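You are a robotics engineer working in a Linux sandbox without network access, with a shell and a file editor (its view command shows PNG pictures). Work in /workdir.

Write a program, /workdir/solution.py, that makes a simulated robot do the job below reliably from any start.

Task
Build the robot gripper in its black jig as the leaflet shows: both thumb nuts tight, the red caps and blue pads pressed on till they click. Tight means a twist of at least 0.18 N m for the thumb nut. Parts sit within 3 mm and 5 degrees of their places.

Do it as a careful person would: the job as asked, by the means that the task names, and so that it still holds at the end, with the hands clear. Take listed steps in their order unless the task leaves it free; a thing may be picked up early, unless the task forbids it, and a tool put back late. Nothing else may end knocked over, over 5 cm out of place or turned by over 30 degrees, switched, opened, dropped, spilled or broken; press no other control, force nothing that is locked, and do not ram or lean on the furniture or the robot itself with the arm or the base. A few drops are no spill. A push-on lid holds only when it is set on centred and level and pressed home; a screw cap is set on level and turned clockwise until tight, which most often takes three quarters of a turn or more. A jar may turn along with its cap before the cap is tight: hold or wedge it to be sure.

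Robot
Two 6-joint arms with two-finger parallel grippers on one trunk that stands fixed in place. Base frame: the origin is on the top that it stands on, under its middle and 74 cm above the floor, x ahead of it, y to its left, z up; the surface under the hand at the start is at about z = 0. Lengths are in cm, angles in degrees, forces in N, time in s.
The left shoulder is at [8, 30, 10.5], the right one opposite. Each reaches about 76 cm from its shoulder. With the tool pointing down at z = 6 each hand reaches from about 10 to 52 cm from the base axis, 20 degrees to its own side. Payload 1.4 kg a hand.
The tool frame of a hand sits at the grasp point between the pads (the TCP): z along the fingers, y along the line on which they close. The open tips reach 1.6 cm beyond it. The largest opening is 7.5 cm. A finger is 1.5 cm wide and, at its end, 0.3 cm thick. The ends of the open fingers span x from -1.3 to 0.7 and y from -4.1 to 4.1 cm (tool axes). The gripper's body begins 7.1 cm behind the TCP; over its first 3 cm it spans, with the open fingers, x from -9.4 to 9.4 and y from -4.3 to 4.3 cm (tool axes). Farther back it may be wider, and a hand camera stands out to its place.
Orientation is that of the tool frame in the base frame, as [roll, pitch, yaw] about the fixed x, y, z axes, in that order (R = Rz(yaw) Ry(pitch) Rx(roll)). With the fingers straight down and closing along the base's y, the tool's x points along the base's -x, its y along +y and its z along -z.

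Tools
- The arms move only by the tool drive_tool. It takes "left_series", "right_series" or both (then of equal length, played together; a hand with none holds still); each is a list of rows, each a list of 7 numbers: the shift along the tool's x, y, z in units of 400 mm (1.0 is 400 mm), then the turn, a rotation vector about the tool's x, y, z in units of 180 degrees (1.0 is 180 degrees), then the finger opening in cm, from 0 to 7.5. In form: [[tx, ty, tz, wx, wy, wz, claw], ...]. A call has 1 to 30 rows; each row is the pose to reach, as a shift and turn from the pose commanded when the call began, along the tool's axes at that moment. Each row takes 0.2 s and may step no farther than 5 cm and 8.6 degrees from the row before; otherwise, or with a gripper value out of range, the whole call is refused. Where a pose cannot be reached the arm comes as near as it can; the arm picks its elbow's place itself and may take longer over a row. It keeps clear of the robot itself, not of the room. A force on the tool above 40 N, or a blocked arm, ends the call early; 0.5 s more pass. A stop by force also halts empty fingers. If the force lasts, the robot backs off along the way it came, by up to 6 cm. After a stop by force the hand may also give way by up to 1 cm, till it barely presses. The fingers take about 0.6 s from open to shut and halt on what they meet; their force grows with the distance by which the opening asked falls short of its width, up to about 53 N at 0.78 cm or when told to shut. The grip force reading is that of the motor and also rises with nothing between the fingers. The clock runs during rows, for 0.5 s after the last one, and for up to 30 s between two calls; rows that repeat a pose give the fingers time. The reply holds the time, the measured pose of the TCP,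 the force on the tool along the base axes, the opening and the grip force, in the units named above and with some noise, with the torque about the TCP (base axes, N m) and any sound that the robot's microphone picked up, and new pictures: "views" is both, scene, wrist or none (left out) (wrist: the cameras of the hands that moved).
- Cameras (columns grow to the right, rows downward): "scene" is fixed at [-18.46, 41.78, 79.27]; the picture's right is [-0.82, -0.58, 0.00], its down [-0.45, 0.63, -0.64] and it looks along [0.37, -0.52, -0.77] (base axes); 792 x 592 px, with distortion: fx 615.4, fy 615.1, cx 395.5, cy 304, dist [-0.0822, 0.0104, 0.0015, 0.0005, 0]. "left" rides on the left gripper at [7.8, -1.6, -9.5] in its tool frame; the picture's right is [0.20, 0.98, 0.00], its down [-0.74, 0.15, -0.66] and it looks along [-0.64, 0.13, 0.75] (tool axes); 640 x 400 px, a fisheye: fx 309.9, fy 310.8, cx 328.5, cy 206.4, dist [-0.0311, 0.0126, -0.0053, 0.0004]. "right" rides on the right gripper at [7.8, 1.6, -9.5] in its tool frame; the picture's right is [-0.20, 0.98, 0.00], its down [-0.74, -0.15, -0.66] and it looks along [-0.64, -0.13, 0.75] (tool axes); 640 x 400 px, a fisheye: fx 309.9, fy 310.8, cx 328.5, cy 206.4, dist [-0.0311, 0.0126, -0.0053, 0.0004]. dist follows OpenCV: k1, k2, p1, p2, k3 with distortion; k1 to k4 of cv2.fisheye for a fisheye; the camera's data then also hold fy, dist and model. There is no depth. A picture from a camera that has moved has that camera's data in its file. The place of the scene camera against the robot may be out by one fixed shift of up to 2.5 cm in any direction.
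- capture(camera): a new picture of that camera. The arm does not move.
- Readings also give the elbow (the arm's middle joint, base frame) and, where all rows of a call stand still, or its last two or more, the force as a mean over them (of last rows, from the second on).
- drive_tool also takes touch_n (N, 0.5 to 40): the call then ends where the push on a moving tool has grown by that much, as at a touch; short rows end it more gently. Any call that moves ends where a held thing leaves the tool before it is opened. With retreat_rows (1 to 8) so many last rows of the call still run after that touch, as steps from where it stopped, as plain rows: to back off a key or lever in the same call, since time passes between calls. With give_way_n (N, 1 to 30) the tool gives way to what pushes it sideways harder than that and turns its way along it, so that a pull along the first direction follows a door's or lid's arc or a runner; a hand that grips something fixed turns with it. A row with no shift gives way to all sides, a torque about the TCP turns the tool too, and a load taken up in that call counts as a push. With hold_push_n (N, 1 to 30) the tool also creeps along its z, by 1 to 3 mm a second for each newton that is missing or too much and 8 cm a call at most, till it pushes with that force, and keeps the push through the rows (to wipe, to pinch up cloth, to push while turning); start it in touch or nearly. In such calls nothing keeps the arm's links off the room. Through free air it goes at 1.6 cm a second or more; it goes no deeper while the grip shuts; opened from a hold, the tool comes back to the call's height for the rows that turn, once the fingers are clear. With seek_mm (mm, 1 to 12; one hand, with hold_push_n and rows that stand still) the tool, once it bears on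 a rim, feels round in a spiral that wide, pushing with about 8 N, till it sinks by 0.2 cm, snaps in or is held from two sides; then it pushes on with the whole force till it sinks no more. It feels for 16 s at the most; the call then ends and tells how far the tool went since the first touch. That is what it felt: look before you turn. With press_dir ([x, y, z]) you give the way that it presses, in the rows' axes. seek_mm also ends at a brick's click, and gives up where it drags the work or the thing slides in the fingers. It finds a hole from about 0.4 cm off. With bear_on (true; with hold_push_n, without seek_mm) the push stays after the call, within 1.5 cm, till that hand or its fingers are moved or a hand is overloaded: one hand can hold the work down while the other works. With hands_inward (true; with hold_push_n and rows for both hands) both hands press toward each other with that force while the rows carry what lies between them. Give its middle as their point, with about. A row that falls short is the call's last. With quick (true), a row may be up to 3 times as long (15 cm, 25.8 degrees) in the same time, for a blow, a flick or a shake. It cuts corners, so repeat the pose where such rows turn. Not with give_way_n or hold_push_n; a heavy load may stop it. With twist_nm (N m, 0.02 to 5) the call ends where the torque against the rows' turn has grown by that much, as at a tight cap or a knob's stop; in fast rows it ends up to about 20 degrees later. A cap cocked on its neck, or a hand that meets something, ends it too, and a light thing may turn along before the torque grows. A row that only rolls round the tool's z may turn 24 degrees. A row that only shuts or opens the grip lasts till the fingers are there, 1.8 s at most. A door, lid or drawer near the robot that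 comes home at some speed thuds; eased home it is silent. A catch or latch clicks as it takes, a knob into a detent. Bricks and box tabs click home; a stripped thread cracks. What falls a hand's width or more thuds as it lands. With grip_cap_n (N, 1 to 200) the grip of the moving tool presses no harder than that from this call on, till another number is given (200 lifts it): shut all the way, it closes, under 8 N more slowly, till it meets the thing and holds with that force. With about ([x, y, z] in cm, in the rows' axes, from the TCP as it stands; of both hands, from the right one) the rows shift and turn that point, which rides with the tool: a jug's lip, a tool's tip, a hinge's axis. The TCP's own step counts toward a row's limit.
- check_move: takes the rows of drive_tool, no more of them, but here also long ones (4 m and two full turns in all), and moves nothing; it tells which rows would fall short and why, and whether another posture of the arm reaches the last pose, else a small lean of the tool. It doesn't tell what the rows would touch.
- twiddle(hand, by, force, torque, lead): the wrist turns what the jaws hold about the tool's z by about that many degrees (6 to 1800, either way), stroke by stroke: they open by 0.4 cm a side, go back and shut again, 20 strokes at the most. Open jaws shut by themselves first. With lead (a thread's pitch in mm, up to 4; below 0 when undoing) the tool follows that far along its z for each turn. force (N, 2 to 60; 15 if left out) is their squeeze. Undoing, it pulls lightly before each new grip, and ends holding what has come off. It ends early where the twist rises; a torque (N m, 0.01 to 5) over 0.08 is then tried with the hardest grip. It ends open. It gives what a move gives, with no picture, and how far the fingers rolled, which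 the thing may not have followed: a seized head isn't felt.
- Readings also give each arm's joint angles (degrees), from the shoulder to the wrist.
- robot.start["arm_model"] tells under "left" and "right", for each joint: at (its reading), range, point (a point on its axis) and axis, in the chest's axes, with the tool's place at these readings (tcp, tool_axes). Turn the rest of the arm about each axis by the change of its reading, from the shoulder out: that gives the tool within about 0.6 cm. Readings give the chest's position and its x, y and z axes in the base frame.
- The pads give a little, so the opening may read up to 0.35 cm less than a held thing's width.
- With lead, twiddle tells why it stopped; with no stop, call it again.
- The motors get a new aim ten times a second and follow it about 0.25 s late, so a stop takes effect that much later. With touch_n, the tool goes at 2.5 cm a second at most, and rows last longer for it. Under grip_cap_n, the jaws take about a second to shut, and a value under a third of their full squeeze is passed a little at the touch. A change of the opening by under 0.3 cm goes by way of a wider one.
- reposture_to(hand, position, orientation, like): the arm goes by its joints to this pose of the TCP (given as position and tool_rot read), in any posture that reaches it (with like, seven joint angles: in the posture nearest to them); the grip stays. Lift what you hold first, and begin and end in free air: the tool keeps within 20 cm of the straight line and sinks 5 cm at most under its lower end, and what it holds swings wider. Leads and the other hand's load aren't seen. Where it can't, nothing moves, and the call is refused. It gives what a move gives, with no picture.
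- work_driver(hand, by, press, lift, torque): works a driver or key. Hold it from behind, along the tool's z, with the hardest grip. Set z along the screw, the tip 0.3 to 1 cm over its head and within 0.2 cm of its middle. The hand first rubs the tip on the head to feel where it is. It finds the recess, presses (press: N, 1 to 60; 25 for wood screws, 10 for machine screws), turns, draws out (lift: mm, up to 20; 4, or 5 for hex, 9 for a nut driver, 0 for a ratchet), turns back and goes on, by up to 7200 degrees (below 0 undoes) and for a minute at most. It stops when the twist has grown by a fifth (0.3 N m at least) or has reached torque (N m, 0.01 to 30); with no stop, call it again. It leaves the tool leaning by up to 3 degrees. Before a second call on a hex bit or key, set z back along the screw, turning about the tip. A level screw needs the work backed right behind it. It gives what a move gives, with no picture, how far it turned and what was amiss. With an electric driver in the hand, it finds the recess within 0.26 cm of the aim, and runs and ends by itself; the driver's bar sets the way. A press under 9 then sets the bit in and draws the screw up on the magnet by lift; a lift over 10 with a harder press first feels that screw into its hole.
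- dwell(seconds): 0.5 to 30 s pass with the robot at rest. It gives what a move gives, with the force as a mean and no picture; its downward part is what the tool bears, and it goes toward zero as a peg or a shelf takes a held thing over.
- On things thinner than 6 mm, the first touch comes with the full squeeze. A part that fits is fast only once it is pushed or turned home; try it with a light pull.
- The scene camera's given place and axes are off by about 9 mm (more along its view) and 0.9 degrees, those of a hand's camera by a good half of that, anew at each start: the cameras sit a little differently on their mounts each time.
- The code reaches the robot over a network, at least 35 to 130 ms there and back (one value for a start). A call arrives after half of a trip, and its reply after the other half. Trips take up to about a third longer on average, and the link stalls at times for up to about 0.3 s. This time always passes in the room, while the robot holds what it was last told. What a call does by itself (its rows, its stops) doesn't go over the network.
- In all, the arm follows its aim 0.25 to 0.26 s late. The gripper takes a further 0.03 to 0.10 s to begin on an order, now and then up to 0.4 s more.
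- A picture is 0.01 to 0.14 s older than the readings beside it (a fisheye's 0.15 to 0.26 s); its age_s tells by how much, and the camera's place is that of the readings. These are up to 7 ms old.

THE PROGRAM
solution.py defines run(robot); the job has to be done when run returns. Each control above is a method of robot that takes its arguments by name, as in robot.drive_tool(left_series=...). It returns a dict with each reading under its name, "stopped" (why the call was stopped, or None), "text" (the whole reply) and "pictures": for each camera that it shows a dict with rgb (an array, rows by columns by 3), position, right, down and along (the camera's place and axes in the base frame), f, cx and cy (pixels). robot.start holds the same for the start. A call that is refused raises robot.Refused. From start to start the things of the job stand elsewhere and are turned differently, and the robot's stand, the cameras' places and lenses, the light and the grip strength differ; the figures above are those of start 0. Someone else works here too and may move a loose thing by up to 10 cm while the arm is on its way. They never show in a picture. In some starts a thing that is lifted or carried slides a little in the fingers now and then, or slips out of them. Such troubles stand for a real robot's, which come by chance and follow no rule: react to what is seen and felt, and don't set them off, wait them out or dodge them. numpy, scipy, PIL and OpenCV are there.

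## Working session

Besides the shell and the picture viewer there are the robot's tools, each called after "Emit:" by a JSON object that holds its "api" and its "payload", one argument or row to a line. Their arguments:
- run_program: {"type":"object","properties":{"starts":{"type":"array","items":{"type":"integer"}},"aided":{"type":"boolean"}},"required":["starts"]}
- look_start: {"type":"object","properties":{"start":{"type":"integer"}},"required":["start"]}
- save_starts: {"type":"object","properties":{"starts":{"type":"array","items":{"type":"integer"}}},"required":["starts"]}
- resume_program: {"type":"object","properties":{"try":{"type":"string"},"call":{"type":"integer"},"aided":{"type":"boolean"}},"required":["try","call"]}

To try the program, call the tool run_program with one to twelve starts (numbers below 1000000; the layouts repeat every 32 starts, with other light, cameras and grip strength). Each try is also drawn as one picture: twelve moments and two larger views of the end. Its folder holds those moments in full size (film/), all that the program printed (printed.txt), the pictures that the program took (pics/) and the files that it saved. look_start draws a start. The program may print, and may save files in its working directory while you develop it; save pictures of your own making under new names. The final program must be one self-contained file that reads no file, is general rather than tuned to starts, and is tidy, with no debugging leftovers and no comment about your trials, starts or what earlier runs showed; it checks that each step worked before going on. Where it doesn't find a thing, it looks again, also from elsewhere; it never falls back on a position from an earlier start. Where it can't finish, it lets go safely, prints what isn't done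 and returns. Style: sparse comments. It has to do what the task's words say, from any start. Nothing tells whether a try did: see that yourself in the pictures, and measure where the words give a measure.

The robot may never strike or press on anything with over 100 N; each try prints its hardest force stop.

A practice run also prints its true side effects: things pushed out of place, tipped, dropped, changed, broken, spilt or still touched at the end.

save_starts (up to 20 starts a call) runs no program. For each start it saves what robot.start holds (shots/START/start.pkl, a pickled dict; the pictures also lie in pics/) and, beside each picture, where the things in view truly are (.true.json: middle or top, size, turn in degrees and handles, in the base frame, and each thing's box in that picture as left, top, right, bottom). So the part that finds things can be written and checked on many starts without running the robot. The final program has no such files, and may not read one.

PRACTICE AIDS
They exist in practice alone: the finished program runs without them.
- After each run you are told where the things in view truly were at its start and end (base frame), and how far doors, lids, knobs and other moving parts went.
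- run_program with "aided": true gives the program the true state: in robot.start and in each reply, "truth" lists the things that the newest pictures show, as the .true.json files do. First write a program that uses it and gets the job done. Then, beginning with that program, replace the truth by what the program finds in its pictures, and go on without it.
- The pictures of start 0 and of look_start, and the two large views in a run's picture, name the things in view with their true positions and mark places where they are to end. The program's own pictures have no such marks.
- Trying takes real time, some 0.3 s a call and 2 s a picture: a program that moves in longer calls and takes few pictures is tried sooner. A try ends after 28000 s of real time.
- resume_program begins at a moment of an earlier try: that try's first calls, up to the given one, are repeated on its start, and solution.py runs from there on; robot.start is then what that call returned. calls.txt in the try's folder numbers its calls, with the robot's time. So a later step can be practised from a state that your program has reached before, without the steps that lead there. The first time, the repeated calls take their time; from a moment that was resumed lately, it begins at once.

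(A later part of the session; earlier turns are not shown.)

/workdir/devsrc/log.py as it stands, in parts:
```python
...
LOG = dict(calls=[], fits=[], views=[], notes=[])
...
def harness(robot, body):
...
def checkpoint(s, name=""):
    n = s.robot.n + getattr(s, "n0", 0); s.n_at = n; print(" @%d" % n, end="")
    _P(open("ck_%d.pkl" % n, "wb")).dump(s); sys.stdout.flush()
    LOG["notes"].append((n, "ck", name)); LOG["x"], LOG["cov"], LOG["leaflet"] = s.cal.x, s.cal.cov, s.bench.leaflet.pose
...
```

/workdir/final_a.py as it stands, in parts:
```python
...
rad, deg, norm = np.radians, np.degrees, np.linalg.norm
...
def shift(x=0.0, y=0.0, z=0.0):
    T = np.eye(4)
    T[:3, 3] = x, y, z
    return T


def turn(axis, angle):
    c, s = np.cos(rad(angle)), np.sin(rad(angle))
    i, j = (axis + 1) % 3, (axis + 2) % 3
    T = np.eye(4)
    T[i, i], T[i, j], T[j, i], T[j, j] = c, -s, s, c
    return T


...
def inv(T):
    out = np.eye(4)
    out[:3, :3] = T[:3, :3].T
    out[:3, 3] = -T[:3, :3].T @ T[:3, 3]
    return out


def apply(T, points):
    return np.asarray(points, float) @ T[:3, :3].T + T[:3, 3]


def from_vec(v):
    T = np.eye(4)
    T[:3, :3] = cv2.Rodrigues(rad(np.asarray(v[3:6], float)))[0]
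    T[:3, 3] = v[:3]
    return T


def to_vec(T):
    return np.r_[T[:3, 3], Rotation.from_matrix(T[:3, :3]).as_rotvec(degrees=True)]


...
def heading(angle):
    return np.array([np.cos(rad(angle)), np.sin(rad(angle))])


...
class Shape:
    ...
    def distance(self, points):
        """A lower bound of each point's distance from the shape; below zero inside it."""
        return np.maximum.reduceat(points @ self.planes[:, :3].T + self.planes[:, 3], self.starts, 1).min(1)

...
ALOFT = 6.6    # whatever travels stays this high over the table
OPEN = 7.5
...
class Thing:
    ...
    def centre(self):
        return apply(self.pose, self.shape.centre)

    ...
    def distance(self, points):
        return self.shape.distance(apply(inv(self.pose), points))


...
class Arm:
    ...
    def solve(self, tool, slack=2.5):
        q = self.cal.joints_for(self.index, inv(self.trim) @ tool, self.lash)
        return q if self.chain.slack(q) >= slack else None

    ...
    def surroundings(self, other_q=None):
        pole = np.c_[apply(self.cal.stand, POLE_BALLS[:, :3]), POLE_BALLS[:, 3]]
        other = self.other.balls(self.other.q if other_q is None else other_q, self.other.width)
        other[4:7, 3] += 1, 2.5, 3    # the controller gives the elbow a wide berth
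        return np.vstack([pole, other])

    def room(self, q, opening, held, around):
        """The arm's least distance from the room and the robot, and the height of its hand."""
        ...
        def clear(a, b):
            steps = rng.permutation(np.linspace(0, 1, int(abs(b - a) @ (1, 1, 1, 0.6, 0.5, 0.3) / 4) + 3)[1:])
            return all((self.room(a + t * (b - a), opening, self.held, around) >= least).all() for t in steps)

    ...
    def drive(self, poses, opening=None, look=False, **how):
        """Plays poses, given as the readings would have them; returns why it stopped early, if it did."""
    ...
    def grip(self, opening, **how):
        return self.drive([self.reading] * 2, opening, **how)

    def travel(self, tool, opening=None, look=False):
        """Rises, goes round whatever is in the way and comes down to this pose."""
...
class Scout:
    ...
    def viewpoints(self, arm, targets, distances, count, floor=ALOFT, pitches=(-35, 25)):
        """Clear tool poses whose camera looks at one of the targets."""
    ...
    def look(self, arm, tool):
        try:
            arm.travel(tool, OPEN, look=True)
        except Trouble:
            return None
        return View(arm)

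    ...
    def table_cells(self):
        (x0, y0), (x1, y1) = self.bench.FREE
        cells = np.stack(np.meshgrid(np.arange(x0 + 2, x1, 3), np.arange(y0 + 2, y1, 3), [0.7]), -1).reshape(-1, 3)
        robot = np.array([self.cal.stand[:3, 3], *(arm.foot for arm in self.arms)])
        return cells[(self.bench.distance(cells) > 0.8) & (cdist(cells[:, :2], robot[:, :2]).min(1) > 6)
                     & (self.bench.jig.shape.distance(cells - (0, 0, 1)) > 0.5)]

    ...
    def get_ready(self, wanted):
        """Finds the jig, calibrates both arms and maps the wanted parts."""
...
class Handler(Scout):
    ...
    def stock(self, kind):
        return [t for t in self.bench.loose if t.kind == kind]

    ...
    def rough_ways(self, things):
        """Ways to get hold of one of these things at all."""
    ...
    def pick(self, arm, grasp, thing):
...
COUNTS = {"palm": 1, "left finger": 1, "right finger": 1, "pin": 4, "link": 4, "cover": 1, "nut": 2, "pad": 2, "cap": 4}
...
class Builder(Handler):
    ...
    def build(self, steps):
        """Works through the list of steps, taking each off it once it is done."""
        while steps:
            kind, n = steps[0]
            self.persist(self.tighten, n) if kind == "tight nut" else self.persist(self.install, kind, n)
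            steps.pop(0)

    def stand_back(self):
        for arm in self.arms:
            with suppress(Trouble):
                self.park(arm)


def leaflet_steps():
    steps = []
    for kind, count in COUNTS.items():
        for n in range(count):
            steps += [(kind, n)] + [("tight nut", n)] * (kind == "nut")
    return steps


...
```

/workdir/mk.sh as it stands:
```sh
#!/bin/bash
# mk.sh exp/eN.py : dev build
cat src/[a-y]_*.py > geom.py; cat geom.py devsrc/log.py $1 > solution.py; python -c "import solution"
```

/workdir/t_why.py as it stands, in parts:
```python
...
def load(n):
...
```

```bash
cd /workdir; for f in runs/0{17,18,19,20,22,25}_*/dbg.txt; do grep -B2 "LOST" $f 2>/dev/null | grep -v "^--" | cut -c1-150 | sed "s|^|$(basename $(dirname $f)) |"; done | head -80
```

```text
017_start1 palm right p0 r0 s0 w5.0 [-19.  -8.] seen 0.64 0.72 touch -0.00 width 4.97 held 0.72 0.73 [0.02 0.07 0.16] jig 0.84 creep [0.04 0.   0.11] 4/0.0 [ 0.0
017_start1 left finger right p8 r0 s0 w1.6 [-23.  12.] seen 0.67 0.75 touch -0.09 width 1.54
017_start1    [LOST [-22.02  10.53   0.  ] 5.80816862811264 0.0 ] TROUBLE the left finger slipped out of the hand
017_start1 left finger right p15 r0 s0 w1.6 [-22.  14.] seen 0.67 0.75 touch -0.08 width 1.54
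017_start1    [stop stopped in row 3 (right hand): the held thing left the tool; the commanded pose is now the measured one]
017_start1    [LOST [-22.14  11.87   0.  ] 7.668591834532765 0.0 ] TROUBLE the left finger slipped out of the hand
018_start10 cover left p22 r0 s18 w5.0 [-46.   4.] seen 0.68 0.76 touch 0.00 width 4.94
018_start10    [stop stopped in row 4 (left hand): the held thing left the tool; the commanded pose is now the measured one]
018_start10    [LOST [-46.96   6.18   0.  ] 5.454814184639529 0.0 ] TROUBLE the cover slipped out of the hand
020_start224 right finger right p-15 r0 s0 w1.6 [-23.  11.] seen 0.53 0.62 touch 0.07 width 1.54
020_start224    [stop stopped in row 7 (right hand): the held thing left the tool; the commanded pose is now the measured one]
020_start224    [LOST [-21.34   9.92   0.  ] 10.851469805250527 0.0 ] TROUBLE the right finger slipped out of the hand
020_start239 palm left p0 r0 s0 w5.0 [-27.   5.] seen 0.64 0.72 touch -0.01 width 4.97
020_start239    [stop stopped in row 9 (left hand): the held thing left the tool; the commanded pose is now the measured one]
020_start239    [LOST [-21.24   5.31   0.  ] 12.20157507569129 0.0 heard: thud] TROUBLE the palm slipped out of the hand
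020_start239   put down [-32.   6.] held 0.77 0.77 [ 0.12 -0.18  0.64]
020_start239 left finger left p0 r0 s0 w1.6 [-35.   6.] seen 0.57 0.65 touch -0.01 width 1.54
020_start239    [LOST [-10.63   7.37   0.  ] 6.038608873529187 0.0 ] TROUBLE the left finger slipped out of the hand TROUBLE no left finger is to be found TROUBLE 
025_start261   put down [-25. -12.] held 0.70 0.71 [0.01 0.03 2.45]
025_start261    [stop stopped in row 1 (left hand): the held thing left the tool; the commanded pose is now the measured one]
025_start261    [LOST [-24.54  -9.25   0.  ] 2.9505033251417934 0.0 ] TROUBLE the right finger slipped out of the hand
025_start263 palm right p0 r0 s0 w5.0 [-26. -15.] seen 0.65 0.73 touch 0.04 width 4.97 held 0.75 0.74 [0.02 0.   0.13] jig 0.84 creep [-0.05 -0.09  0.15] creep [-0
025_start263 left finger left p15 r0 s0 w0.8 [-39.  23.] seen 0.47 0.68 width 0.68
025_start263    [LOST [-41.08  18.91   0.  ] 6.793569150942277 0.0 ] TROUBLE the left finger slipped out of the hand
025_start263 left finger right p0 r0 s0 w1.6 [-38. -18.] seen 0.65 0.73 touch 0.00 width 1.56 held 0.70 0.70 [-0.01 -0.04 -0.12] jig 0.85 creep [0.06 0.06 0.12] cr
025_start263 right finger right p0 r0 s0 w1.6 [-16.   5.] seen 0.66 0.73 touch -0.01 width 1.56
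025_start263    [LOST [-3.06  5.42  0.  ] 6.196810137607896 0.0 ] TROUBLE the right finger slipped out of the hand
025_start270    [stop stopped in row 21 (left hand): the torque grew by the amount asked; the commanded pose is now the measured one] 2255 nip [0.14 0.13 0.31 0.24
025_start270 nut left p0 r0 s0 w2.5 [-26.   8.] seen 0.67 0.76 touch -0.00 width 2.39
025_start270    [LOST [-26.15   8.17   0.  ] 6.291854604193073 0.0 ] TROUBLE the nut slipped out of the hand
```

```bash
cd /workdir; wc -l runs/026_start289/calls.txt; head -3 runs/026_start289/calls.txt; cat runs/026_start289/pics/155_right.json | head -c 900; echo; for n in 109 119 120 130 146 147 155 158 166; do python -c "
import json;d=json.load(open('runs/026_start289/pics/${n}_right.json'));print($n,{k:v for k,v in d.items() if k in ('time','age_s','position')})"; done; sed -n 95,122p runs/026_start289/calls.txt | tr '\n' ';'
```

```text
436 runs/026_start289/calls.txt
1 4.0 s drive_tool
2 5.4 s drive_tool
3 12.1 s drive_tool
{"position": [27.07, -30.55, 17.13], "right": [-0.9692, 0.2461, 0.0098], "down": [0.1943, 0.7397, 0.6443], "along": [0.1514, 0.6263, -0.7647], "f": 309.9, "cx": 328.5, "cy": 206.4, "fy": 310.8, "dist": [-0.0311, 0.0126, -0.0053, 0.0004], "model": "fisheye", "age_s": 0.167}
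109 {'position': [30.58, -25.74, 15.61], 'age_s': 0.158}
119 {'position': [30.32, -25.61, 15.04], 'age_s': 0.186}
120 {'position': [31.98, -47.02, 17.56], 'age_s': 0.166}
130 {'position': [25.23, -32.68, 17.04], 'age_s': 0.159}
146 {'position': [25.47, -32.76, 17.46], 'age_s': 0.188}
147 {'position': [30.84, -49.57, 17.37], 'age_s': 0.187}
155 {'position': [27.07, -30.55, 17.13], 'age_s': 0.167}
158 {'position': [31.8, -52.85, 17.37], 'age_s': 0.164}
166 {'position': [27.31, -30.38, 17.39], 'age_s': 0.155}
95 204.4 s drive_tool;96 206.2 s drive_tool;97 210.9 s drive_tool;98 213.5 s drive_tool;99 214.5 s drive_tool;100 215.3 s drive_tool;101 216.1 s drive_tool;102 216.9 s drive_tool;103 218.1 s drive_tool;104 219.3 s drive_tool;105 220.2 s drive_tool;106 222.7 s drive_tool;107 223.7 s drive_tool;108 224.6 s drive_tool;109 225.4 s drive_tool;110 226.2 s drive_tool;111 227.0 s drive_tool;112 227.8 s drive_tool;113 228.6 s drive_tool;114 229.3 s drive_tool;115 230.1 s drive_tool;116 230.9 s drive_tool;117 233.5 s drive_tool;118 234.3 s drive_tool;119 235.5 s drive_tool;120 237.3 s drive_tool;121 240.6 s drive_tool;122 242.8 s drive_tool;
```

```bash
cd /workdir; cat devsrc/log.py; cat rp.py; cat exp/e14.py; cat dry.py
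```

```text
# ================================================================ dev harness
import pickle, time, traceback, os
LOG = dict(calls=[], fits=[], views=[], notes=[])
class Tap:
    def __init__(s, robot):
        s.robot, s.start, s.Refused, s.n = robot, robot.start, robot.Refused, 0
    def __getattr__(s, name):
        def call(**kw):
            t = time.time(); r = getattr(s.robot, name)(**kw); s.n += 1
            for cam, p in (r.get("pictures") or {}).items(): p["tag"] = (s.n, cam)
            LOG["calls"].append((s.n, name, kw, {k: v for k, v in r.items() if k != "pictures"}, time.time() - t))
            return r
        return call
_pi, _ti, _ts, _vi = Picture.__init__, Trace.__init__, Trace.support, View.__init__
def pinit(s, p): _pi(s, p); s.tag = p.get("tag", (0, None))
def tinit(s, picture, shape, *a, **k): _ti(s, picture, shape, *a, **k); s.shape = shape
def tsup(t, pose):
    v = _ts(t, pose); kind = next((n for n, x in SHAPES.items() if x is t.shape), "jaws")
    LOG["fits"].append((t.picture.tag, kind, pose, v, t.weight.sum(), t.pixels(pose).astype(np.float16), t.match(t.moved(pose), 0.8)[1].astype(np.float16)))
    return v
def vinit(s, arm):
    _vi(s, arm); LOG["views"].append((s.picture.tag, s.state, arm.width, s.cal.x.copy(), arm.held and (arm.held.kind, arm.held.pose)))
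Picture.__init__, Trace.__init__, Trace.support, View.__init__ = pinit, tinit, tsup, vinit
np.set_printoptions(precision=2, suppress=True, linewidth=200)
def harness(robot, body):
    tap = Tap(robot); t0 = time.time()
    import contextlib
    cv2.setNumThreads(1)
    with open("dbg.txt", "w") as f, contextlib.redirect_stdout(f):
        try: res = body(tap)
        except Exception: traceback.print_exc(file=sys.stdout); res = "CRASH " + traceback.format_exc()[-100:]
        print("\nRESULT", res)
    print(res, end="")
    import resource; print(" mem", resource.getrusage(0).ru_maxrss // 1024, "calls", tap.n, "cpu %.0f real %.0f" % (time.process_time(), time.time() - t0), "sim", LOG["calls"] and LOG["calls"][-1][3].get("time"))
    pickle.dump(LOG, open("log.pkl", "wb"))

Thing.__getstate__ = lambda t: {k: v for k, v in t.__dict__.items() if k not in ("fit", "shape")}
def _tset(t, d): t.__dict__.update(d); t.shape = SHAPES[t.kind]
Thing.__setstate__ = _tset
Arm.__getstate__ = lambda a: {k: v for k, v in a.__dict__.items() if k not in ("robot", "reply")}
Scout.__getstate__ = lambda a: {k: v for k, v in a.__dict__.items() if k not in ("robot",)}
import sys, io, types
class _P(pickle.Pickler):
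    def persistent_id(s, o): return o.__name__ if isinstance(o, type) and globals().get(o.__name__) is o and o.__module__ == __name__ else None
class _U(pickle.Unpickler):
    def persistent_load(s, n): return globals()[n]
def checkpoint(s, name=""):
    n = s.robot.n + getattr(s, "n0", 0); s.n_at = n; print(" @%d" % n, end="")
    _P(open("ck_%d.pkl" % n, "wb")).dump(s); sys.stdout.flush()
    LOG["notes"].append((n, "ck", name)); LOG["x"], LOG["cov"], LOG["leaflet"] = s.cal.x, s.cal.cov, s.bench.leaflet.pose
def restore(robot, cls):
    if robot.start["time"] == 0: return None
    s = _U(open(open("/workdir/resume.txt").read().strip(), "rb")).load(); s.__class__ = cls
    s.robot, s.n0 = robot, s.n_at
    for a in s.arms: a.robot = robot; a.note(robot.start)
    return s
def _one_thread():
    import ctypes
        lib = ctypes.CDLL(line)
        for f in ("scipy_openblas_set_num_threads64_", "scipy_openblas_set_num_threads", "openblas_set_num_threads"):
            if hasattr(lib, f): getattr(lib, f)(1)
_one_thread()
from geom import *
import pickle,json,glob,os,time,sys
from collections import Counter
np.set_printoptions(precision=2,suppress=True,linewidth=200)
def loadpic(fn):
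    d=json.load(open(fn[:-4]+'.json')); d['rgb']=cv2.imread(fn)[:,:,::-1].copy(); return d
class Run:
    def __init__(s,name):
        s.dir=name if os.path.isdir(name) else sorted(glob.glob(f'/workdir/runs/{name}'))[-1]
        s.log=pickle.load(open(s.dir+'/log.pkl','rb'))
        files=sorted((f for f in glob.glob(s.dir+'/pics/*.png') if not os.path.basename(f).startswith('000')),key=lambda f:int(os.path.basename(f).split('_')[0]))
        s.files={}
        tags=[]
        for n,name,kw,r,t in s.log['calls']:
            if name=='capture': tags.append((n,kw['camera']))
            elif kw.get('views')=='wrist': tags+= [(n,h) for h in ('left','right') if h+'_series' in kw]
        files=files[len(files)-len(tags):]
        s.files=dict(zip(tags,files)); s.calls={c[0]:c for c in s.log['calls']}
    def pic(s,tag): return loadpic(s.files[tag])
    def scout(s):
        class R: pass
        r=R(); r.start=dict(s.log['calls'][0][3]); r.start['pictures']={c:loadpic(f'{s.dir}/pics/000_{c}.png') for c in ('scene','left','right') if os.path.exists(f'{s.dir}/pics/000_{c}.png')}
        sc=Scout(r); sc.cal.adopt(s.log['x']); sc.cal.cov=s.log['cov']; sc.cal.prior=np.linalg.inv(sc.cal.cov); sc.cal.mean=sc.cal.x.copy(); return sc
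    def view(s,sc,k):
        tag,state,width,x,held=s.log['views'][k]
        arm=sc.arms[state[0]]; rep=dict(s.calls[tag[0]][3]); rep['pictures']={tag[1]:s.pic(tag)}
        arm.note(rep); arm.other.note(rep); arm.lash=state[2]; arm.held=held and Thing(*held)
        v=View(arm); v.tag=tag; return v
def sheet(ims,cols,fn='v/a.png'):
    H=max(i.shape[0] for i in ims);W=max(i.shape[1] for i in ims)
    ims=[cv2.copyMakeBorder(np.ascontiguousarray(i),0,H-i.shape[0],0,W-i.shape[1],0) for i in ims]
    while len(ims)%cols: ims.append(np.zeros_like(ims[0]))
    cv2.imwrite(fn,np.vstack([np.hstack(ims[i:i+cols]) for i in range(0,len(ims),cols)])[:,:,::-1])
import geom
Thing.__setstate__=lambda t,d:(t.__dict__.update(d),setattr(t,'shape',SHAPES[t.kind])) and None
class _U(pickle.Unpickler):
    def persistent_load(s,n): return getattr(geom,n,None) or geom.Scout
def cks(name):
    d=sorted(glob.glob(f'/workdir/runs/{name}'))[-1]
    return sorted(glob.glob(d+'/ck_*.pkl'),key=lambda f:int(f.split('_')[-1][:-4]))
def ck(name,k=0): return _U(open(cks(name)[k],'rb')).load()
WANTED=["palm","left finger","right finger","rack","cover"]+["link"]*4+["nut","pad"]*2+["cap"]*4
# drop test: palm, fingers and cover are let fall over the jig
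WANTED=["palm","left finger","right finger","rack","cover"]+["link"]*4+["pad"]*2+["cap"]*4
class Dropper(Builder):
    def insert(s,arm,grasp,seat):
        k=arm.held.kind; s.drops=getattr(s,'drops',{})
        if k in ("palm","left finger","right finger","cover") and s.drops.get(k,0)<(2 if k!='cover' else 3):
            aimed=twin_of(to_leave(arm,grasp,seat,(),0.05)); r=s.r2
            for _ in range(50):
                d=r.uniform(-8,8,2); P=shift(*d,0)@aimed@turn(2,r.uniform(-50,50)); P[2,3]=r.uniform(5,9)
                T=P@inv(arm.held.pose); q=arm.solve(T,4)
                if q is not None and arm.room(q,OPEN,arm.held,arm.surroundings())[0]>2: break
            arm.travel(T); s.drops[k]=s.drops.get(k,0)+1
            arm.held=None; arm.grip(min(OPEN,grasp.width+2)); s.bench.last_seen=P[:3,3]*(1,1,0)+np.r_[r.normal(size=2)*3,0]
            print("\n  DROP",k,to_vec(P),s.robot.n,end=""); raise Trouble("dropped")
        return super().insert(arm,grasp,seat)
def body(robot):
    s=restore(robot,Dropper)
    if s is None:
        s=Dropper(robot);s.steps=leaflet_steps()[:12];s.get_ready(WANTED);s.r2=np.random.default_rng(int(abs(s.cal.stand[0,3])*1000));checkpoint(s)
    s.bench.built=s.bench.built
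    if not s.bench.built:
        for kind in ("pad","cap"):
            for th in s.stock(kind):
                if th.centre[1]>24 and th.centre[0]>0:
                    def step():
                        t=[t for t in s.stock(kind) if t.centre[1]>24 and t.centre[0]>0]
                        if t: s.relay(t,s.seatings(kind,JIG@shift(3.7,7.7,0.6)))
                    try: s.persist(step)
                    except Trouble as t: print("FAR FAILED",t)
    try: s.build(s.steps)
    except Trouble as t: return "GAVE UP %s %s"%(s.steps[0],t)
    finally: s.stand_back()
    return "DONE"
def run(robot): harness(robot,body)
# planning dry run on stored maps: perfect arm, perfect sight
import os; os.environ['OPENBLAS_NUM_THREADS']='1'
from t_why import *
import geom, io, contextlib, traceback
geom.checkpoint=lambda *a:None
class Rob:
    class Refused(Exception): pass
    def __init__(s,b):
        s.b=b; s.rows=s.calls=s.pics=0; s.state={'stopped':None,'text':'','time':0}
        for a in b.arms: s.set(a.name,a.reading,a.width)
        s.start=s.state; s.next_width=None
    def set(s,h,T,w): s.state={**s.state,h+'_position':list(T[:3,3]),h+'_tool_rot':list(Rotation.from_matrix(T[:3,:3]).as_euler('xyz',degrees=True)),h+'_grip_width':w,h+'_torque':[0,0,.4],'stopped':None}
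    def drive_tool(s,views=None,**kw):
        s.calls+=1; s.pics+=views=='wrist'
        for h in ('left','right'):
            if h+'_series' in kw:
                R=np.array(kw[h+'_series']);s.rows+=len(R);P=[np.eye(4)]+[from_vec(r[:6]*(40,40,40,180,180,180)) for r in R]
                d=np.array([to_vec(inv(a)@b) for a,b in zip(P,P[1:])]);assert norm(d[:,:3],axis=1).max()<5 and norm(d[:,3:],axis=1).max()<8.6,d
                T=read_pose(s.state,h)@P[-1]
                if 'hold_push_n' in kw: T=T@shift(*np.array(kw['press_dir'])*s.sink)
                s.set(h,T,R[-1,6] or s.next_width)
        if 'twist_nm' in kw: return {**s.state,'stopped':'twist'}
        return s.state
class V:
    def __init__(s,arm): s.arm=arm
    def find_parts(s): pass
    def find_perched(s,*a): pass
geom.View=V
class Dry(Builder):
    def sight(s,view,thing): return thing
    def feel_held(s,view,m=0): s.robot.sink=0; return 0
    def sight_jig(s,view,o=()): pass
    def inspect(s,view,thing): return True
    def take_hold(s,arm,grasp,thing,tool): s.robot.next_width=grasp.width; s.robot.sink=.45; super().take_hold(arm,grasp,thing,tool)
    def put_down(s,*a): s.relays+=1; super().put_down(*a)
    def push_home(s,arm,tool):
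        s.robot.sink=arm.tool[2,3]-tool[2,3]; arm.press(4); return True
    def tighten(s,n):
        nut=s.part('nut',n); hands=[NutHand(a,nut) for a in s.arms]; s.spans+=[[int(h.first-h.last) for h in hands]]
        hand=max(hands,key=lambda h:min(h.first-h.last,150)-40*h.arm.resting); arm=hand.arm
        s.park(arm.other); arm.travel(hand.at(hand.first-30,1.4),hand.WIDE); s.robot.next_width=2.5; hand.screw_down(); arm.rise(2.5)
if __name__=='__main__':
  for n in map(int,sys.argv[1:]):
    s=load(n); s.__class__=Dry; s.tried=Counter(); s.robot=Rob(s); s.relays=0; s.spans=[]
    for a in s.arms: a.robot=s.robot; a.heard=''
    steps=leaflet_steps(); t=time.process_time(); f=io.StringIO()
    try:
        with contextlib.redirect_stdout(f): s.build(steps); s.stand_back()
    except Exception: print(traceback.format_exc()[-600:])
    txt=f.getvalue(); open('v/dry%d.txt'%n,'w').write(txt)
    print(n,'left',steps[:1],'relays',s.relays,'spans',s.spans,'calls',s.robot.calls,'rows',s.robot.rows,'cpu %.0f'%(time.process_time()-t),[l.split('TROUBLE')[1][:50] for l in txt.splitlines() if 'TROUBLE' in l][:4],flush=True)
```

```bash
cd /workdir; cat src/c_edges.py; sed -n 1,75p src/a_geom.py
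```

```text
# ---------------------------------------------------------------- shapes and their outlines

PAD = 64
ANY, DARK, BRIGHT, LINE = 0, 1, -1, 2   # what lies inside an edge; LINE is a thin bright mark


def arc(centre, r, a0=0.0, a1=360.0, n=20):
    return np.asarray(centre) + r * heading(np.linspace(a0, a1, n, endpoint=a1 - a0 < 360)).T


def rounded(x0, x1, y0, y1, r):
    corners = (x1 - r, y1 - r), (x0 + r, y1 - r), (x0 + r, y0 + r), (x1 - r, y0 + r)
    return np.vstack([arc(c, r, 90 * i, 90 * i + 90, 5 if r else 1) for i, c in enumerate(corners)])


def stadium(a, b, r):
    way = deg(np.arctan2(b[1] - a[1], b[0] - a[0]))
    return np.vstack([arc(b, r, way - 90, way + 90, 11), arc(a, r, way + 90, way + 270, 11)])


def lifted(outline, z):
    return np.c_[outline, np.full(len(outline), float(z))]


class Shape:
    """Convex solids and surface marks, with points sampled along their edges."""

    def __init__(self, step=0.2):
        self.step = step
        self.solids, self.corners, self.rows = [], [], []

    def edge(self, a, b, na, nb, kind, crease):
        length = norm(b - a)
        n = max(1, int(length / self.step + 0.37))
        for t in (np.arange(n) + 0.5) / n:
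            self.rows.append([*(a + t * (b - a)), *((b - a) / length), *na, *nb,
                              kind, crease, length / n / 0.2, len(self.solids)])

    def hull(self, points, kind=ANY, crease=True, drawn=True):
        hull = ConvexHull(points)
        p, normals = hull.points, hull.equations[:, :3]
        edges = {}
        for i, face in enumerate(hull.simplices):
            for k, j in enumerate(hull.neighbors[i]):
                if i < j and normals[i] @ normals[j] < 0.9999:
                    edges[tuple(sorted(np.delete(face, k)))] = normals[i], normals[j]
        for (a, b), (na, nb) in sorted(edges.items()) if drawn else ():
            self.edge(p[a], p[b], na, nb, kind, crease and na @ nb < 0.5)
        self.solids.append(np.unique(hull.equations.round(5), axis=0))
        self.corners.append(p[hull.vertices])
        return self

    def prism(self, outline, z0, z1, **how):
        return self.hull(np.vstack([lifted(outline, z0), lifted(outline, z1)]), **how)

    def post(self, centre, r, z0, z1, taper=0.0, **how):
        rings = [lifted(arc(centre, r), z0), lifted(arc(centre, r), z1 - taper)]
        return self.hull(np.vstack(rings + [lifted(arc(centre, r - taper), z1)] * (taper > 0)), **how)

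    def mark(self, outline, z, kind=ANY, closed=True, plane=np.eye(4)):
        p, up = apply(plane, lifted(outline, z)), plane[:3, 2]
        for a, b in zip(p, np.roll(p, -1, 0)) if closed else zip(p, p[1:]):
            self.edge(a, b, np.cross(b - a, up) / norm(b - a), up, kind, 2)
        return self

    def done(self):
        r = np.array(self.rows).reshape(-1, 16)
        keep = np.ones(len(r), bool)
        for i, planes in enumerate(self.solids):
            for a, b in ((r[:, 6:9], r[:, 9:12]), (r[:, 9:12], r[:, 6:9])):
                inside = ((r[:, :3] + 0.06 * a - 0.03 * b) @ planes[:, :3].T + planes[:, 3] < 0).all(1)
                keep &= ~inside | (r[:, 15] == i) | (r[:, 13] == 2)
        r = r[keep]
        self.p, self.t, self.na, self.nb = r[:, :3], r[:, 3:6], r[:, 6:9], r[:, 9:12]
        self.kind, self.crease, self.weight = r[:, 12], r[:, 13], r[:, 14]
        self.planes = np.vstack(self.solids)
        self.starts = np.cumsum([0] + [len(s) for s in self.solids[:-1]])
        self.points = np.vstack(self.corners)
        self.centre = (self.points.min(0) + self.points.max(0)) / 2
        self.radius = norm(self.points - self.centre, axis=1).max()
        return self

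    def distance(self, points):
        """A lower bound of each point's distance from the shape; below zero inside it."""
        return np.maximum.reduceat(points @ self.planes[:, :3].T + self.planes[:, 3], self.starts, 1).min(1)

    def hides(self, eye, points, grow=-0.02):
        """Which of the points this shape hides from the eye (both in its own frame)."""
        at_eye = self.planes[:, :3] @ eye + self.planes[:, 3] - grow
        at_point = points @ self.planes[:, :3].T + self.planes[:, 3] - grow
        cross = at_eye / (at_eye - at_point + 1e-12)
        enter = np.where(at_eye > 0, np.where(at_point > 0, 2.0, cross), 0.0)
        leave = np.where((at_eye <= 0) & (at_point > 0), cross, 1.0)
        return (np.maximum.reduceat(enter, self.starts, 1) < np.minimum.reduceat(leave, self.starts, 1)).any(1)


class Picture:
    def __init__(self, picture):
        self.rgb = picture["rgb"]
        self.lens = Lens(picture)
        self.given = camera_pose(picture["position"], picture["right"], picture["along"])
        mix = np.array([[0.33, 0.45, 0.22], [0.9, -0.9, 0.0], [0.45, 0.45, -0.9]], np.float32)
        self.colour = cv2.transform(cv2.GaussianBlur(self.rgb.astype(np.float32), (0, 0), 0.6), mix)
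        self.maps = None

    def edge_maps(self):
        """How much of an edge each pixel lies on or beside, for twelve directions."""
        if self.maps is None:
            scale = np.sqrt(self.colour[..., :1] / 100 + 0.2) * 8
            gx, gy = (cv2.Sobel(self.colour, -1, *d) / scale for d in ((1, 0), (0, 1)))
            xx, xy, yy = (cv2.GaussianBlur((a * b).sum(2), (0, 0), 0.8) for a, b in ((gx, gx), (gx, gy), (gy, gy)))
            strength = np.maximum(((xx - yy) ** 2 + 4 * xy ** 2) ** 0.25 - 1.5, 0)
            strength /= strength + 4
            double = np.arctan2(2 * xy, xx - yy)
            self.maps = np.zeros((12, strength.shape[0] + 2 * PAD, strength.shape[1] + 2 * PAD), np.float32)
            for k in range(12):
                m = strength * np.maximum(np.cos(double - np.float32(k * np.pi / 6)), 0) ** 2
                self.maps[k, PAD:-PAD, PAD:-PAD] = cv2.GaussianBlur(cv2.dilate(m, np.ones((2, 2))), (0, 0), 1.0)
        return self.maps


class Trace:
    """The edges of a shape that a picture should show, and the picture's edges near them.

    `pose` and the poses of the `blockers` (shape, pose, margin) are in the camera's frame.
    """

    def __init__(self, picture, shape, pose, blockers=(), every=1):
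        self.picture = picture
        eye = inv(pose)[:3, 3]
        sight = eye - shape.p
        fa, fb = (shape.na * sight).sum(1), (shape.nb * sight).sum(1)
        rim = (fa * fb < 0) & (shape.crease < 2)
        drawn = rim | (shape.crease == 1) & (fa > 0) & (fb > 0) | (shape.crease == 2) & (fb > 0)
        i = np.flatnonzero(drawn)[::every]
        self.whole = shape.weight[i].sum()
        i = i[picture.lens.shows(picture.lens.project(apply(pose, shape.p[i])))]
        i = i[~shape.hides(eye, shape.p[i])]
        for other, place, margin in blockers:
            back = inv(place)
            i = i[~other.hides(back[:3, 3], apply(back @ pose, shape.p[i]), margin)]
        self.index, self.p, self.weight, self.rim = i, shape.p[i], shape.weight[i], rim[i]
        mark = shape.crease[i] == 2
        self.kind = np.where(self.rim | mark, shape.kind[i], ANY)
        self.uv = self.pixels(pose)
        along = picture.lens.project(apply(pose, self.p + 0.01 * shape.t[i])) - self.uv
        self.along = along / (norm(along, axis=1, keepdims=True) + 1e-9)
        self.normal = self.along[:, ::-1] * (1, -1)
        out = shape.na[i] + shape.nb[i] * ~mark[:, None]
        out = picture.lens.project(apply(pose, self.p + 0.01 * out)) - self.uv
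        self.normal *= np.where((out * self.normal).sum(1) < 0, -1, 1)[:, None]
        self.ways = np.round(np.arctan2(self.normal[:, 1], self.normal[:, 0]) * 12 / np.pi).astype(int) % 12
        self.weight = self.weight * np.clip(norm(along, axis=1) * 100 * norm(sight[i], axis=1)
                                            / picture.lens.f[0], 0, 1)

    def pixels(self, pose):
        return self.picture.lens.project(apply(pose, self.p))

    def slide(self, reach):
        """The shift in the picture that lays the outline best on edges, and its score."""
        maps = self.picture.edge_maps()
        total = np.zeros((2 * reach + 1, 2 * reach + 1), np.float32)
        for k, (u, v), w in zip(self.ways, np.round(self.uv + 0.5).astype(int) + PAD, self.weight.astype(np.float32)):
            total += w * maps[k, v - reach:v + reach + 1, u - reach:u + reach + 1]
        v, u = np.unravel_index(total.argmax(), total.shape)
        return np.array([u - reach, v - reach], float), total[v, u] / (self.weight.sum() + 1)

    def scores(self, uv):
        """How well the outline lies on edges for each set of pixels."""
        u, v = np.moveaxis(np.clip(np.round(uv + 0.5), -PAD, self.picture.lens.size).astype(int) + PAD, -1, 0)
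        return self.picture.edge_maps()[self.ways, v, u] @ self.weight / (self.weight.sum() + 1)

    def profile(self, reach):
        """Edge strength at whole pixels along each normal."""
        s = np.arange(-reach - 2, reach + 3)
        at = self.uv[:, None] + s[:, None] * self.normal[:, None]
        c = sum(sample(self.picture.colour, at + k * self.along[:, None]) for k in (-1.2, 0, 1.2)) / 3
        slope = (c[:, 3:-1] - c[:, 1:-3]) / 2
        light = c[..., 0]
        ridge = light[:, 2:-2] - np.maximum(light[:, :-4], light[:, 4:]) / 2 - (light[:, :-4] + light[:, 4:]) / 4
        kind = self.kind[:, None]
        strength = np.where(kind == ANY, norm(slope, axis=2), np.where(kind == LINE, ridge, slope[..., 0] * kind))
        return strength, np.sqrt(light[:, 2:-2] / 100 + 0.2)

    def search(self, reach):
        strength, scale = self.profile(reach + 1)
        a, b, c = strength[:, :-2], strength[:, 1:-1], strength[:, 2:]
        peak = np.where((b > a) & (b >= c), b / scale[:, 1:-1], 0)
        place = np.arange(-reach, reach + 1) + 0.5 * (a - c) / np.minimum(a - 2 * b + c, -1e-6)
        best = np.argsort(-peak, axis=1)[:, :4]
        self.offsets = np.clip(np.take_along_axis(place, best, 1), -reach - 1, reach + 1)
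        peak = np.maximum(np.take_along_axis(peak, best, 1) - 1.5, 0)
        self.strengths = peak / (peak + 5) * np.sqrt(peak / (peak[:, :1] + 1e-6))
        return self

    def moved(self, pose):
        return ((self.pixels(pose) - self.uv) * self.normal).sum(1)

    def match(self, moved, spread):
        """Each point's distance to its likely edge, and how likely that edge is."""
        gap = self.offsets - moved[:, None]
        like = self.strengths * np.exp(-0.5 * (gap / spread) ** 2)
        total = like.sum(1)
        return (like * gap).sum(1) / (total + 1e-9), total / (total + 0.15)

    def support(self, pose):
        """The share of the outline in view that lies on an edge of the picture."""
        return float(self.weight @ self.match(self.moved(pose), 0.8)[1] / (self.weight.sum() + 1e-9))


class Fit:
    """A shape's pose in a camera's frame, refined on the picture's edges.

    `prior` and `info` are inverse covariances of a small move in the shape's own frame.
    """

    def __init__(self, picture, shape, pose, prior, blockers=(), reaches=(6, 3), mean=None):
        mean = pose if mean is None else mean
        steps = np.diag([0.01, 0.01, 0.01, 0.1, 0.1, 0.1])
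        self.info, self.support, self.seen, self.pose = np.zeros((6, 6)), 0.0, 0.0, pose
        for reach in reaches:
            trace = Trace(picture, shape, pose, blockers)
            self.whole = trace.whole + 1e-9
            if len(trace.p) < 6:
                return
            trace.search(reach)
            J = np.stack([trace.moved(pose @ from_vec(d)) / d.sum() for d in steps], 1)
            for spread in np.geomspace(reach / 2, max(0.7, reach / 6), 6):
                gap, trust = trace.match(trace.moved(pose), spread)
                w = trace.weight * trust * 0.5 / max(1.0, spread)
                self.info = J.T @ (J * w[:, None])
                pull = J.T @ (w * gap) - prior @ to_vec(inv(mean) @ pose)
                pose = pose @ from_vec(np.linalg.solve(self.info + prior, pull))
        self.pose, self.support, self.seen = pose, trace.support(pose), trace.weight.sum()


def sure(*sigmas):
    return np.diag(1 / np.square(np.array(sigmas, float)))


def panned(picture, pose, uv, step):
    """The pose after a turn about the camera that moves pixel uv by step."""
    a, b = picture.lens.rays([uv, uv + step])
    return from_vec(np.r_[0, 0, 0, deg(np.cross(a, b))]) @ pose
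from contextlib import suppress
from functools import lru_cache
from itertools import product

import cv2
import numpy as np
from scipy import ndimage
from scipy.spatial import ConvexHull
from scipy.spatial.distance import cdist
from scipy.spatial.transform import Rotation

rad, deg, norm = np.radians, np.degrees, np.linalg.norm


# ---------------------------------------------------------------- poses (cm, degrees)

def shift(x=0.0, y=0.0, z=0.0):
    T = np.eye(4)
    T[:3, 3] = x, y, z
    return T


def turn(axis, angle):
    c, s = np.cos(rad(angle)), np.sin(rad(angle))
    i, j = (axis + 1) % 3, (axis + 2) % 3
    T = np.eye(4)
    T[i, i], T[i, j], T[j, i], T[j, j] = c, -s, s, c
    return T


def flat(x, y, yaw=0.0, z=0.0):
    return shift(x, y, z) @ turn(2, yaw)


def inv(T):
    out = np.eye(4)
    out[:3, :3] = T[:3, :3].T
    out[:3, 3] = -T[:3, :3].T @ T[:3, 3]
    return out


def apply(T, points):
    return np.asarray(points, float) @ T[:3, :3].T + T[:3, 3]


def from_vec(v):
    T = np.eye(4)
    T[:3, :3] = cv2.Rodrigues(rad(np.asarray(v[3:6], float)))[0]
    T[:3, 3] = v[:3]
    return T


def to_vec(T):
    return np.r_[T[:3, 3], Rotation.from_matrix(T[:3, :3]).as_rotvec(degrees=True)]


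def yaw_of(T):
    return deg(np.arctan2(T[1, 0], T[0, 0]))


def tilt_of(T):
    return deg(np.arccos(min(1.0, abs(T[2, 2]))))


def wrap(angle, period=360.0):
    return (angle + period / 2) % period - period / 2


def heading(angle):
    return np.array([np.cos(rad(angle)), np.sin(rad(angle))])


DOWN = turn(1, 180)
```

```bash
cd /workdir; cat t_tr.py; python -c "
import json,glob
f=sorted(glob.glob('shots/0/**/*.true.json',recursive=True)+glob.glob('shots/0/*.true.json'))[0];d=json.load(open(f));print(f,json.dumps(d)[:1500])"; sed -n 1,60p dev.py; cat sub.py; cat t_why.py | head -30; nproc; free -g; df -h /workdir | tail -1
```

```text
# in-hand truth tilt at every picture taken while holding
from rp import *
NAME={'gripper palm':'palm','left gripper finger':'left finger','right gripper finger':'right finger','pivot pin':'pin','finger link':'link','palm cover':'cover','finger pad':'pad','pin cap':'cap','thumb nut':'nut'}
for d in sorted(glob.glob('runs/%s*'%sys.argv[1])):
    if not os.path.exists(d+'/log.pkl'): continue
    r=Run(d); out=[]
    for tag,state,w,x,held in r.log['views']:
        if held:
            rep=r.calls[tag[0]][3]; p=np.array(rep[tag[1]+'_position'])
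            T=[t for t in (rep.get('truth') or []) if NAME.get(t['name'])==held[0]]
            if T:
                t=min(T,key=lambda t:norm(np.array(t['centre'])-p))
                out.append('%s%d'%(held[0][:2],t['tilt']))
    print(d[-8:],' '.join(out))
shots/0/pics/000_left.true.json {"time_s": 0.0, "things": [{"name": "gripper palm", "centre": [9.4, 13.1, 2.1], "size": [11.6, 5.8, 4.1], "yaw": 44.0, "tilt": 0, "foot_top_z": [0.0, 4.1]}, {"name": "left gripper finger", "centre": [26.4, 23.7, 1.7], "size": [4.9, 9.7, 3.3], "yaw": 3.0, "tilt": 0, "foot_top_z": [0.0, 3.3], "box": [155, -135, 360, -26]}, {"name": "right gripper finger", "centre": [39.2, 14.1, 1.7], "size": [4.9, 9.7, 3.3], "yaw": 82.0, "tilt": 0, "foot_top_z": [0.0, 3.3], "box": [84, -5, 181, 152]}, {"name": "pivot pin", "centre": [32.9, -21.0, 2.1], "size": [0.8, 0.8, 3.3], "yaw": -89.0, "tilt": 0, "foot_top_z": [0.4, 3.7]}, {"name": "finger link", "centre": [41.7, -19.3, 0.5], "size": [1.6, 7.8, 1.0], "yaw": -41.0, "tilt": 0, "foot_top_z": [0.0, 1.0]}, {"name": "pivot pin", "centre": [32.9, -24.6, 2.1], "size": [0.8, 0.8, 3.3], "yaw": -89.0, "tilt": 0, "foot_top_z": [0.4, 3.7]}, {"name": "finger link", "centre": [48.0, -30.5, 0.5], "size": [1.6, 7.8, 1.0], "yaw": 68.0, "tilt": 0, "foot_top_z": [0.0, 1.0]}, {"name": "pivot pin", "centre": [33.0, -28.2, 2.1], "size": [0.8, 0.8, 3.3], "yaw": -89.0, "tilt": 0, "foot_top_z": [0.4, 3.7]}, {"name": "finger link", "centre": [12.6, -20.8, 0.5], "size": [1.6, 7.8, 1.0], "yaw": -104.0, "tilt": 0, "foot_top_z": [0.0, 1.0]}, {"name": "pivot pin", "centre": [33.0, -31.8, 2.1], "size": [0.8, 0.8, 3.3], "yaw": -89.0, "tilt": 0, "foot_top_z": [0.4, 3.7]}, {"name": "finger link", "centre": [20.8, -35.2, 0.5], "size": [1.6, 7.8, 1.0], "yaw": -111.0, "tilt": 0
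import pickle,json
from geom_old import *
np.set_printoptions(precision=2,suppress=True,linewidth=200)
def ortho(rgb,lens,cam,F,xr,yr,ppc):
    """picture of plane z=0 of frame F; image up=+y of F, right=+x"""
    xs=np.arange(xr[0],xr[1],1/ppc);ys=np.arange(yr[1],yr[0],-1/ppc)
    X,Y=np.meshgrid(xs,ys);P=np.stack([X,Y,0*X],-1)
    uv=lens.project(apply(inv(cam)@F,P)).astype(np.float32)
    return cv2.remap(rgb,uv,None,cv2.INTER_CUBIC)
def grid(im,xr,yr,ppc,step=1,col=(0,255,0)):
    im=im.copy()
    for x in np.arange(np.ceil(xr[0]),xr[1],step):
        for y in np.arange(np.ceil(yr[0]),yr[1],step):
            cv2.circle(im,(int(round((x-xr[0])*ppc)),int(round((yr[1]-y)*ppc))),1,col,-1)
        cv2.putText(im,'%g'%x,(int((x-xr[0])*ppc)-5,12),0,.35,col,1)
    for y in np.arange(np.ceil(yr[0]),yr[1],step): cv2.putText(im,'%g'%y,(0,int((yr[1]-y)*ppc)+4),0,.35,col,1)
    return im
def sheet(ims,cols,fn='v/a.png'):
    H=max(i.shape[0] for i in ims);W=max(i.shape[1] for i in ims)
    ims=[cv2.copyMakeBorder(np.ascontiguousarray(i),0,H-i.shape[0],0,W-i.shape[1],0) for i in ims]
    while len(ims)%cols: ims.append(np.zeros_like(ims[0]))
    cv2.imwrite(fn,np.vstack([np.hstack(ims[i:i+cols]) for i in range(0,len(ims),cols)])[:,:,::-1])
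def draw(pic,traces,scale=3,box=None,pad=25):
    if box is None:
        uv=np.vstack([t.uv for t in traces]+[np.zeros((0,2))]); 
        if len(uv)==0: uv=np.array([[300,180],[340,220]])
        lo=np.maximum(uv.min(0)-pad,0).astype(int);hi=(uv.max(0)+pad).astype(int);box=(*lo,*hi)
    x0,y0,x1,y1=box
    im=cv2.resize(pic.rgb[y0:y1,x0:x1],None,fx=scale,fy=scale,interpolation=cv2.INTER_CUBIC)
    for t in traces:
        w=t.match(np.zeros(len(t.uv)),.8)[1] if hasattr(t,'offsets') else np.ones(len(t.uv))
        for (u,v),k in zip(t.uv,w):
            cv2.circle(im,(int(((u-x0+.5)*scale-.5)*8),int(((v-y0+.5)*scale-.5)*8)),6,(0,255,0) if k>.4 else (255,0,255),-1,cv2.LINE_AA,3)
    return im
def sub(fn,a,b,cnt=1):
    fn='/workdir/src/'+fn if '/' not in fn else fn
    s=open(fn).read(); assert a in s,(fn,a); assert cnt==0 or s.count(a)==1,(fn,a,s.count(a)); open(fn,'w').write(s.replace(a,b))
def between(fn,a,b,new):
    fn='/workdir/src/'+fn if '/' not in fn else fn
    s=open(fn).read(); i=s.index(a); j=s.index(b,i) if b else len(s); open(fn,'w').write(s[:i]+new+s[j:])
from rp import *
def load(n):
    if n>=100 or not glob.glob("runs/009_start%d/redet.pkl"%n):
        d=[d for d in sorted(glob.glob("runs/0*_start%d"%n)) if glob.glob(d+"/ck_*")][-1]
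        s=ck(os.path.basename(d)); s.bench.emptied=[]; s.bench.failed=[]; s.bench.last_seen=np.zeros(3); s.bench.built=[]
        for a in sorted(s.arms,key=lambda a:-norm(a.foot[:2])): s.choose_rest(a); a.q=a.rest; a.reading=a.chain.fk(a.q)
        return s
    s=ck('009_start%d'%n); s.bench.emptied=[]; s.bench.failed=[]; s.bench.last_seen=np.zeros(3)
    s.bench.loose[:]=[Thing(*t) for t in pickle.load(open('runs/009_start%d/redet.pkl'%n,'rb')) if t[0]!='pin']
    s.bench.fill_rack(next(t for t in s.bench.loose if t.kind=='rack')); return s
def why(arm,tool,opening,but):
    q, above = arm.solve(tool, -99), arm.solve(backed(tool,HOVER,False), -99)
    sl=min(arm.chain.slack(q),arm.chain.slack(above))
    if sl<2.5: return sl-2.5,'ik%.0f'%sl
    around=arm.surroundings(arm.other.rest); r={}
    for j in (q,above):
        balls=arm.balls(j,opening); own,hand,moving=balls[:7],balls[13:],balls[2:]
        for k,v in (('bounds',(arm.bench.BOUNDS.distance(moving[:,:3])-moving[:,3])),('leaf',(arm.bench.leaflet.shape.distance(apply(inv(arm.bench.leaflet.pose),moving[:,:3]))-moving[:,3])),('around',(cdist(moving[:,:3],around[:,:3])-moving[:,3:]-around[:,3]).min(1)),('self',(cdist(hand[:,:3],own[:,:3])-hand[:,3:]-own[:,3]).min(1)),('table',.8+(balls[12:25,2]-balls[12:25,3]))):
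            r[k]=min(r.get(k,(9,0)),(v.min(),v.argmin()))
    r['gap']=.52+gap_to(arm.bench.near(tool[:3,3],14,but)+[arm.bench.jig],jaw_shape(round(opening,1)),tool),0
    k=min(r,key=r.get); return 100+r[k][0],'%s%.1f/%d'%(k,*r[k])
if __name__=='__main__':
  for n in map(int,sys.argv[1:]):
    s=load(n); print(n,'leaflet',s.bench.leaflet.pose[:2,3],yaw_of(s.bench.leaflet.pose).round(),'feet',[a.foot[:2] for a in s.arms],'pole',s.cal.stand[:2,3])
    for th in s.bench.loose:
        if th.kind=='rack' or any(to_take(a,g,th.pose,[th]) for g in grasps(th.kind) for a in s.arms): continue
        out=[]
        for g in grasps(th.kind,True):
            for a in s.arms:
                b=to_take(a,g,th.pose,[th],0.6)
2
               total        used        free      shared  buff/cache   available
Mem:               3           0           3           0           0           3
Swap:              0           0           0
/dev/vda        252G  6.8G   75G   9% /
```

```bash
cd /workdir; cat > exp/e15.py <<'EOF'
# how do dropped parts land? no recovery; pictures of each landing place
WANTED=["palm","left finger","right finger","rack","cover"]+["link"]*4+["nut","pad"]*2+["cap"]*4
def fall(s,kind,r):
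    things=[t for t in s.stock(kind) if not any(norm(t.centre[:2]-p[:2])<6 for p in s.spots)]
    if not things: return
    ways=[w for w in s.rough_ways(things) if w[3].cost<3]
    if not ways: return
    _,_,arm,grasp,thing=ways[0]
    s.pick(arm,grasp,thing)
    cells=s.table_cells(); others=s.bench.loose+[s.bench.jig]
    free=np.min([t.distance(cells) for t in others]+[s.bench.distance(cells)-3]+[norm(cells-p,axis=1)-2 for p in s.spots],0)
    spots=cells[(free>3.5)&(cells[:,1]>-24)]
    onjig=r.random()<0.22 and len(s.bench.built)>0
    lean=r.uniform(0,10) if r.random()<0.5 else r.uniform(15,50)
    for _ in range(600):
        p=np.r_[r.uniform(-8,8,2),0] if onjig else spots[r.integers(len(spots))]
        a=r.uniform(0,360)
        P=shift(*p[:2])@from_vec(np.r_[0,0,0,lean*heading(a),0])@turn(2,r.uniform(0,360))
        P[2,3]=r.uniform(4,7)+1.5*onjig-apply(P,arm.held.shape.points)[:,2].min()
        T=P@inv(arm.held.pose); q=arm.solve(T,4)
        if q is not None and (np.array(arm.room(q,OPEN,arm.held,arm.surroundings()))>(2,3.5+2*onjig)).all(): break
    else: T=shift(z=2)@arm.tool; P=T@arm.held.pose; lean=0
    arm.travel(T); arm.held=None
    w=min(OPEN,grasp.width+2); d=heading(r.uniform(0,360))*r.uniform(0,1.5)
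    arm.drive([shift(*d*k,0)@arm.reading for k in (1,2)]+[shift(*d*3,0)@arm.reading],arm.width-1)  if 0 else None
    arm.drive([shift(*d*k,0)@arm.reading for k in (1,2,3)],w)
    spot=np.r_[P[:2,3]+d*1.5,0.7]; s.spots.append(spot)
    LOG["notes"].append((s.robot.n,"drop",(kind,spot,lean,onjig,P)))
    print("\n  DROP",kind,to_vec(P),s.robot.n,end="")
    for tool,q in s.viewpoints(arm,[spot],(19,30),2,ALOFT+1.5,(-25,30)): s.look(arm,tool)
def body(robot):
    s=Builder(robot);s.get_ready(WANTED);r=np.random.default_rng(int(abs(s.cal.stand[0,3])*1000));checkpoint(s)
    s.spots=[]; kinds=[k for k,n in COUNTS.items() for _ in range(n)]
    if r.random()<0.6:
        try: s.build(leaflet_steps()[:3])
        except Trouble as t: print("GAVE UP",t)
        kinds=kinds[3:]
    kinds.remove("link"); kinds.remove("cover")
    for k in kinds:
        s.bench.failed.clear()
        try: fall(s,k,r)
        except Trouble as t:
            print(" TROUBLE",t,end="")
            for a in s.arms:
                if a.held: a.held=None; a.grip(5)
    checkpoint(s); s.stand_back()
    return "DONE"
def run(robot): harness(robot,body)
EOF
cp -r src src_bak6; ./mk.sh exp/e15.py
```

```text
(no output)
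```

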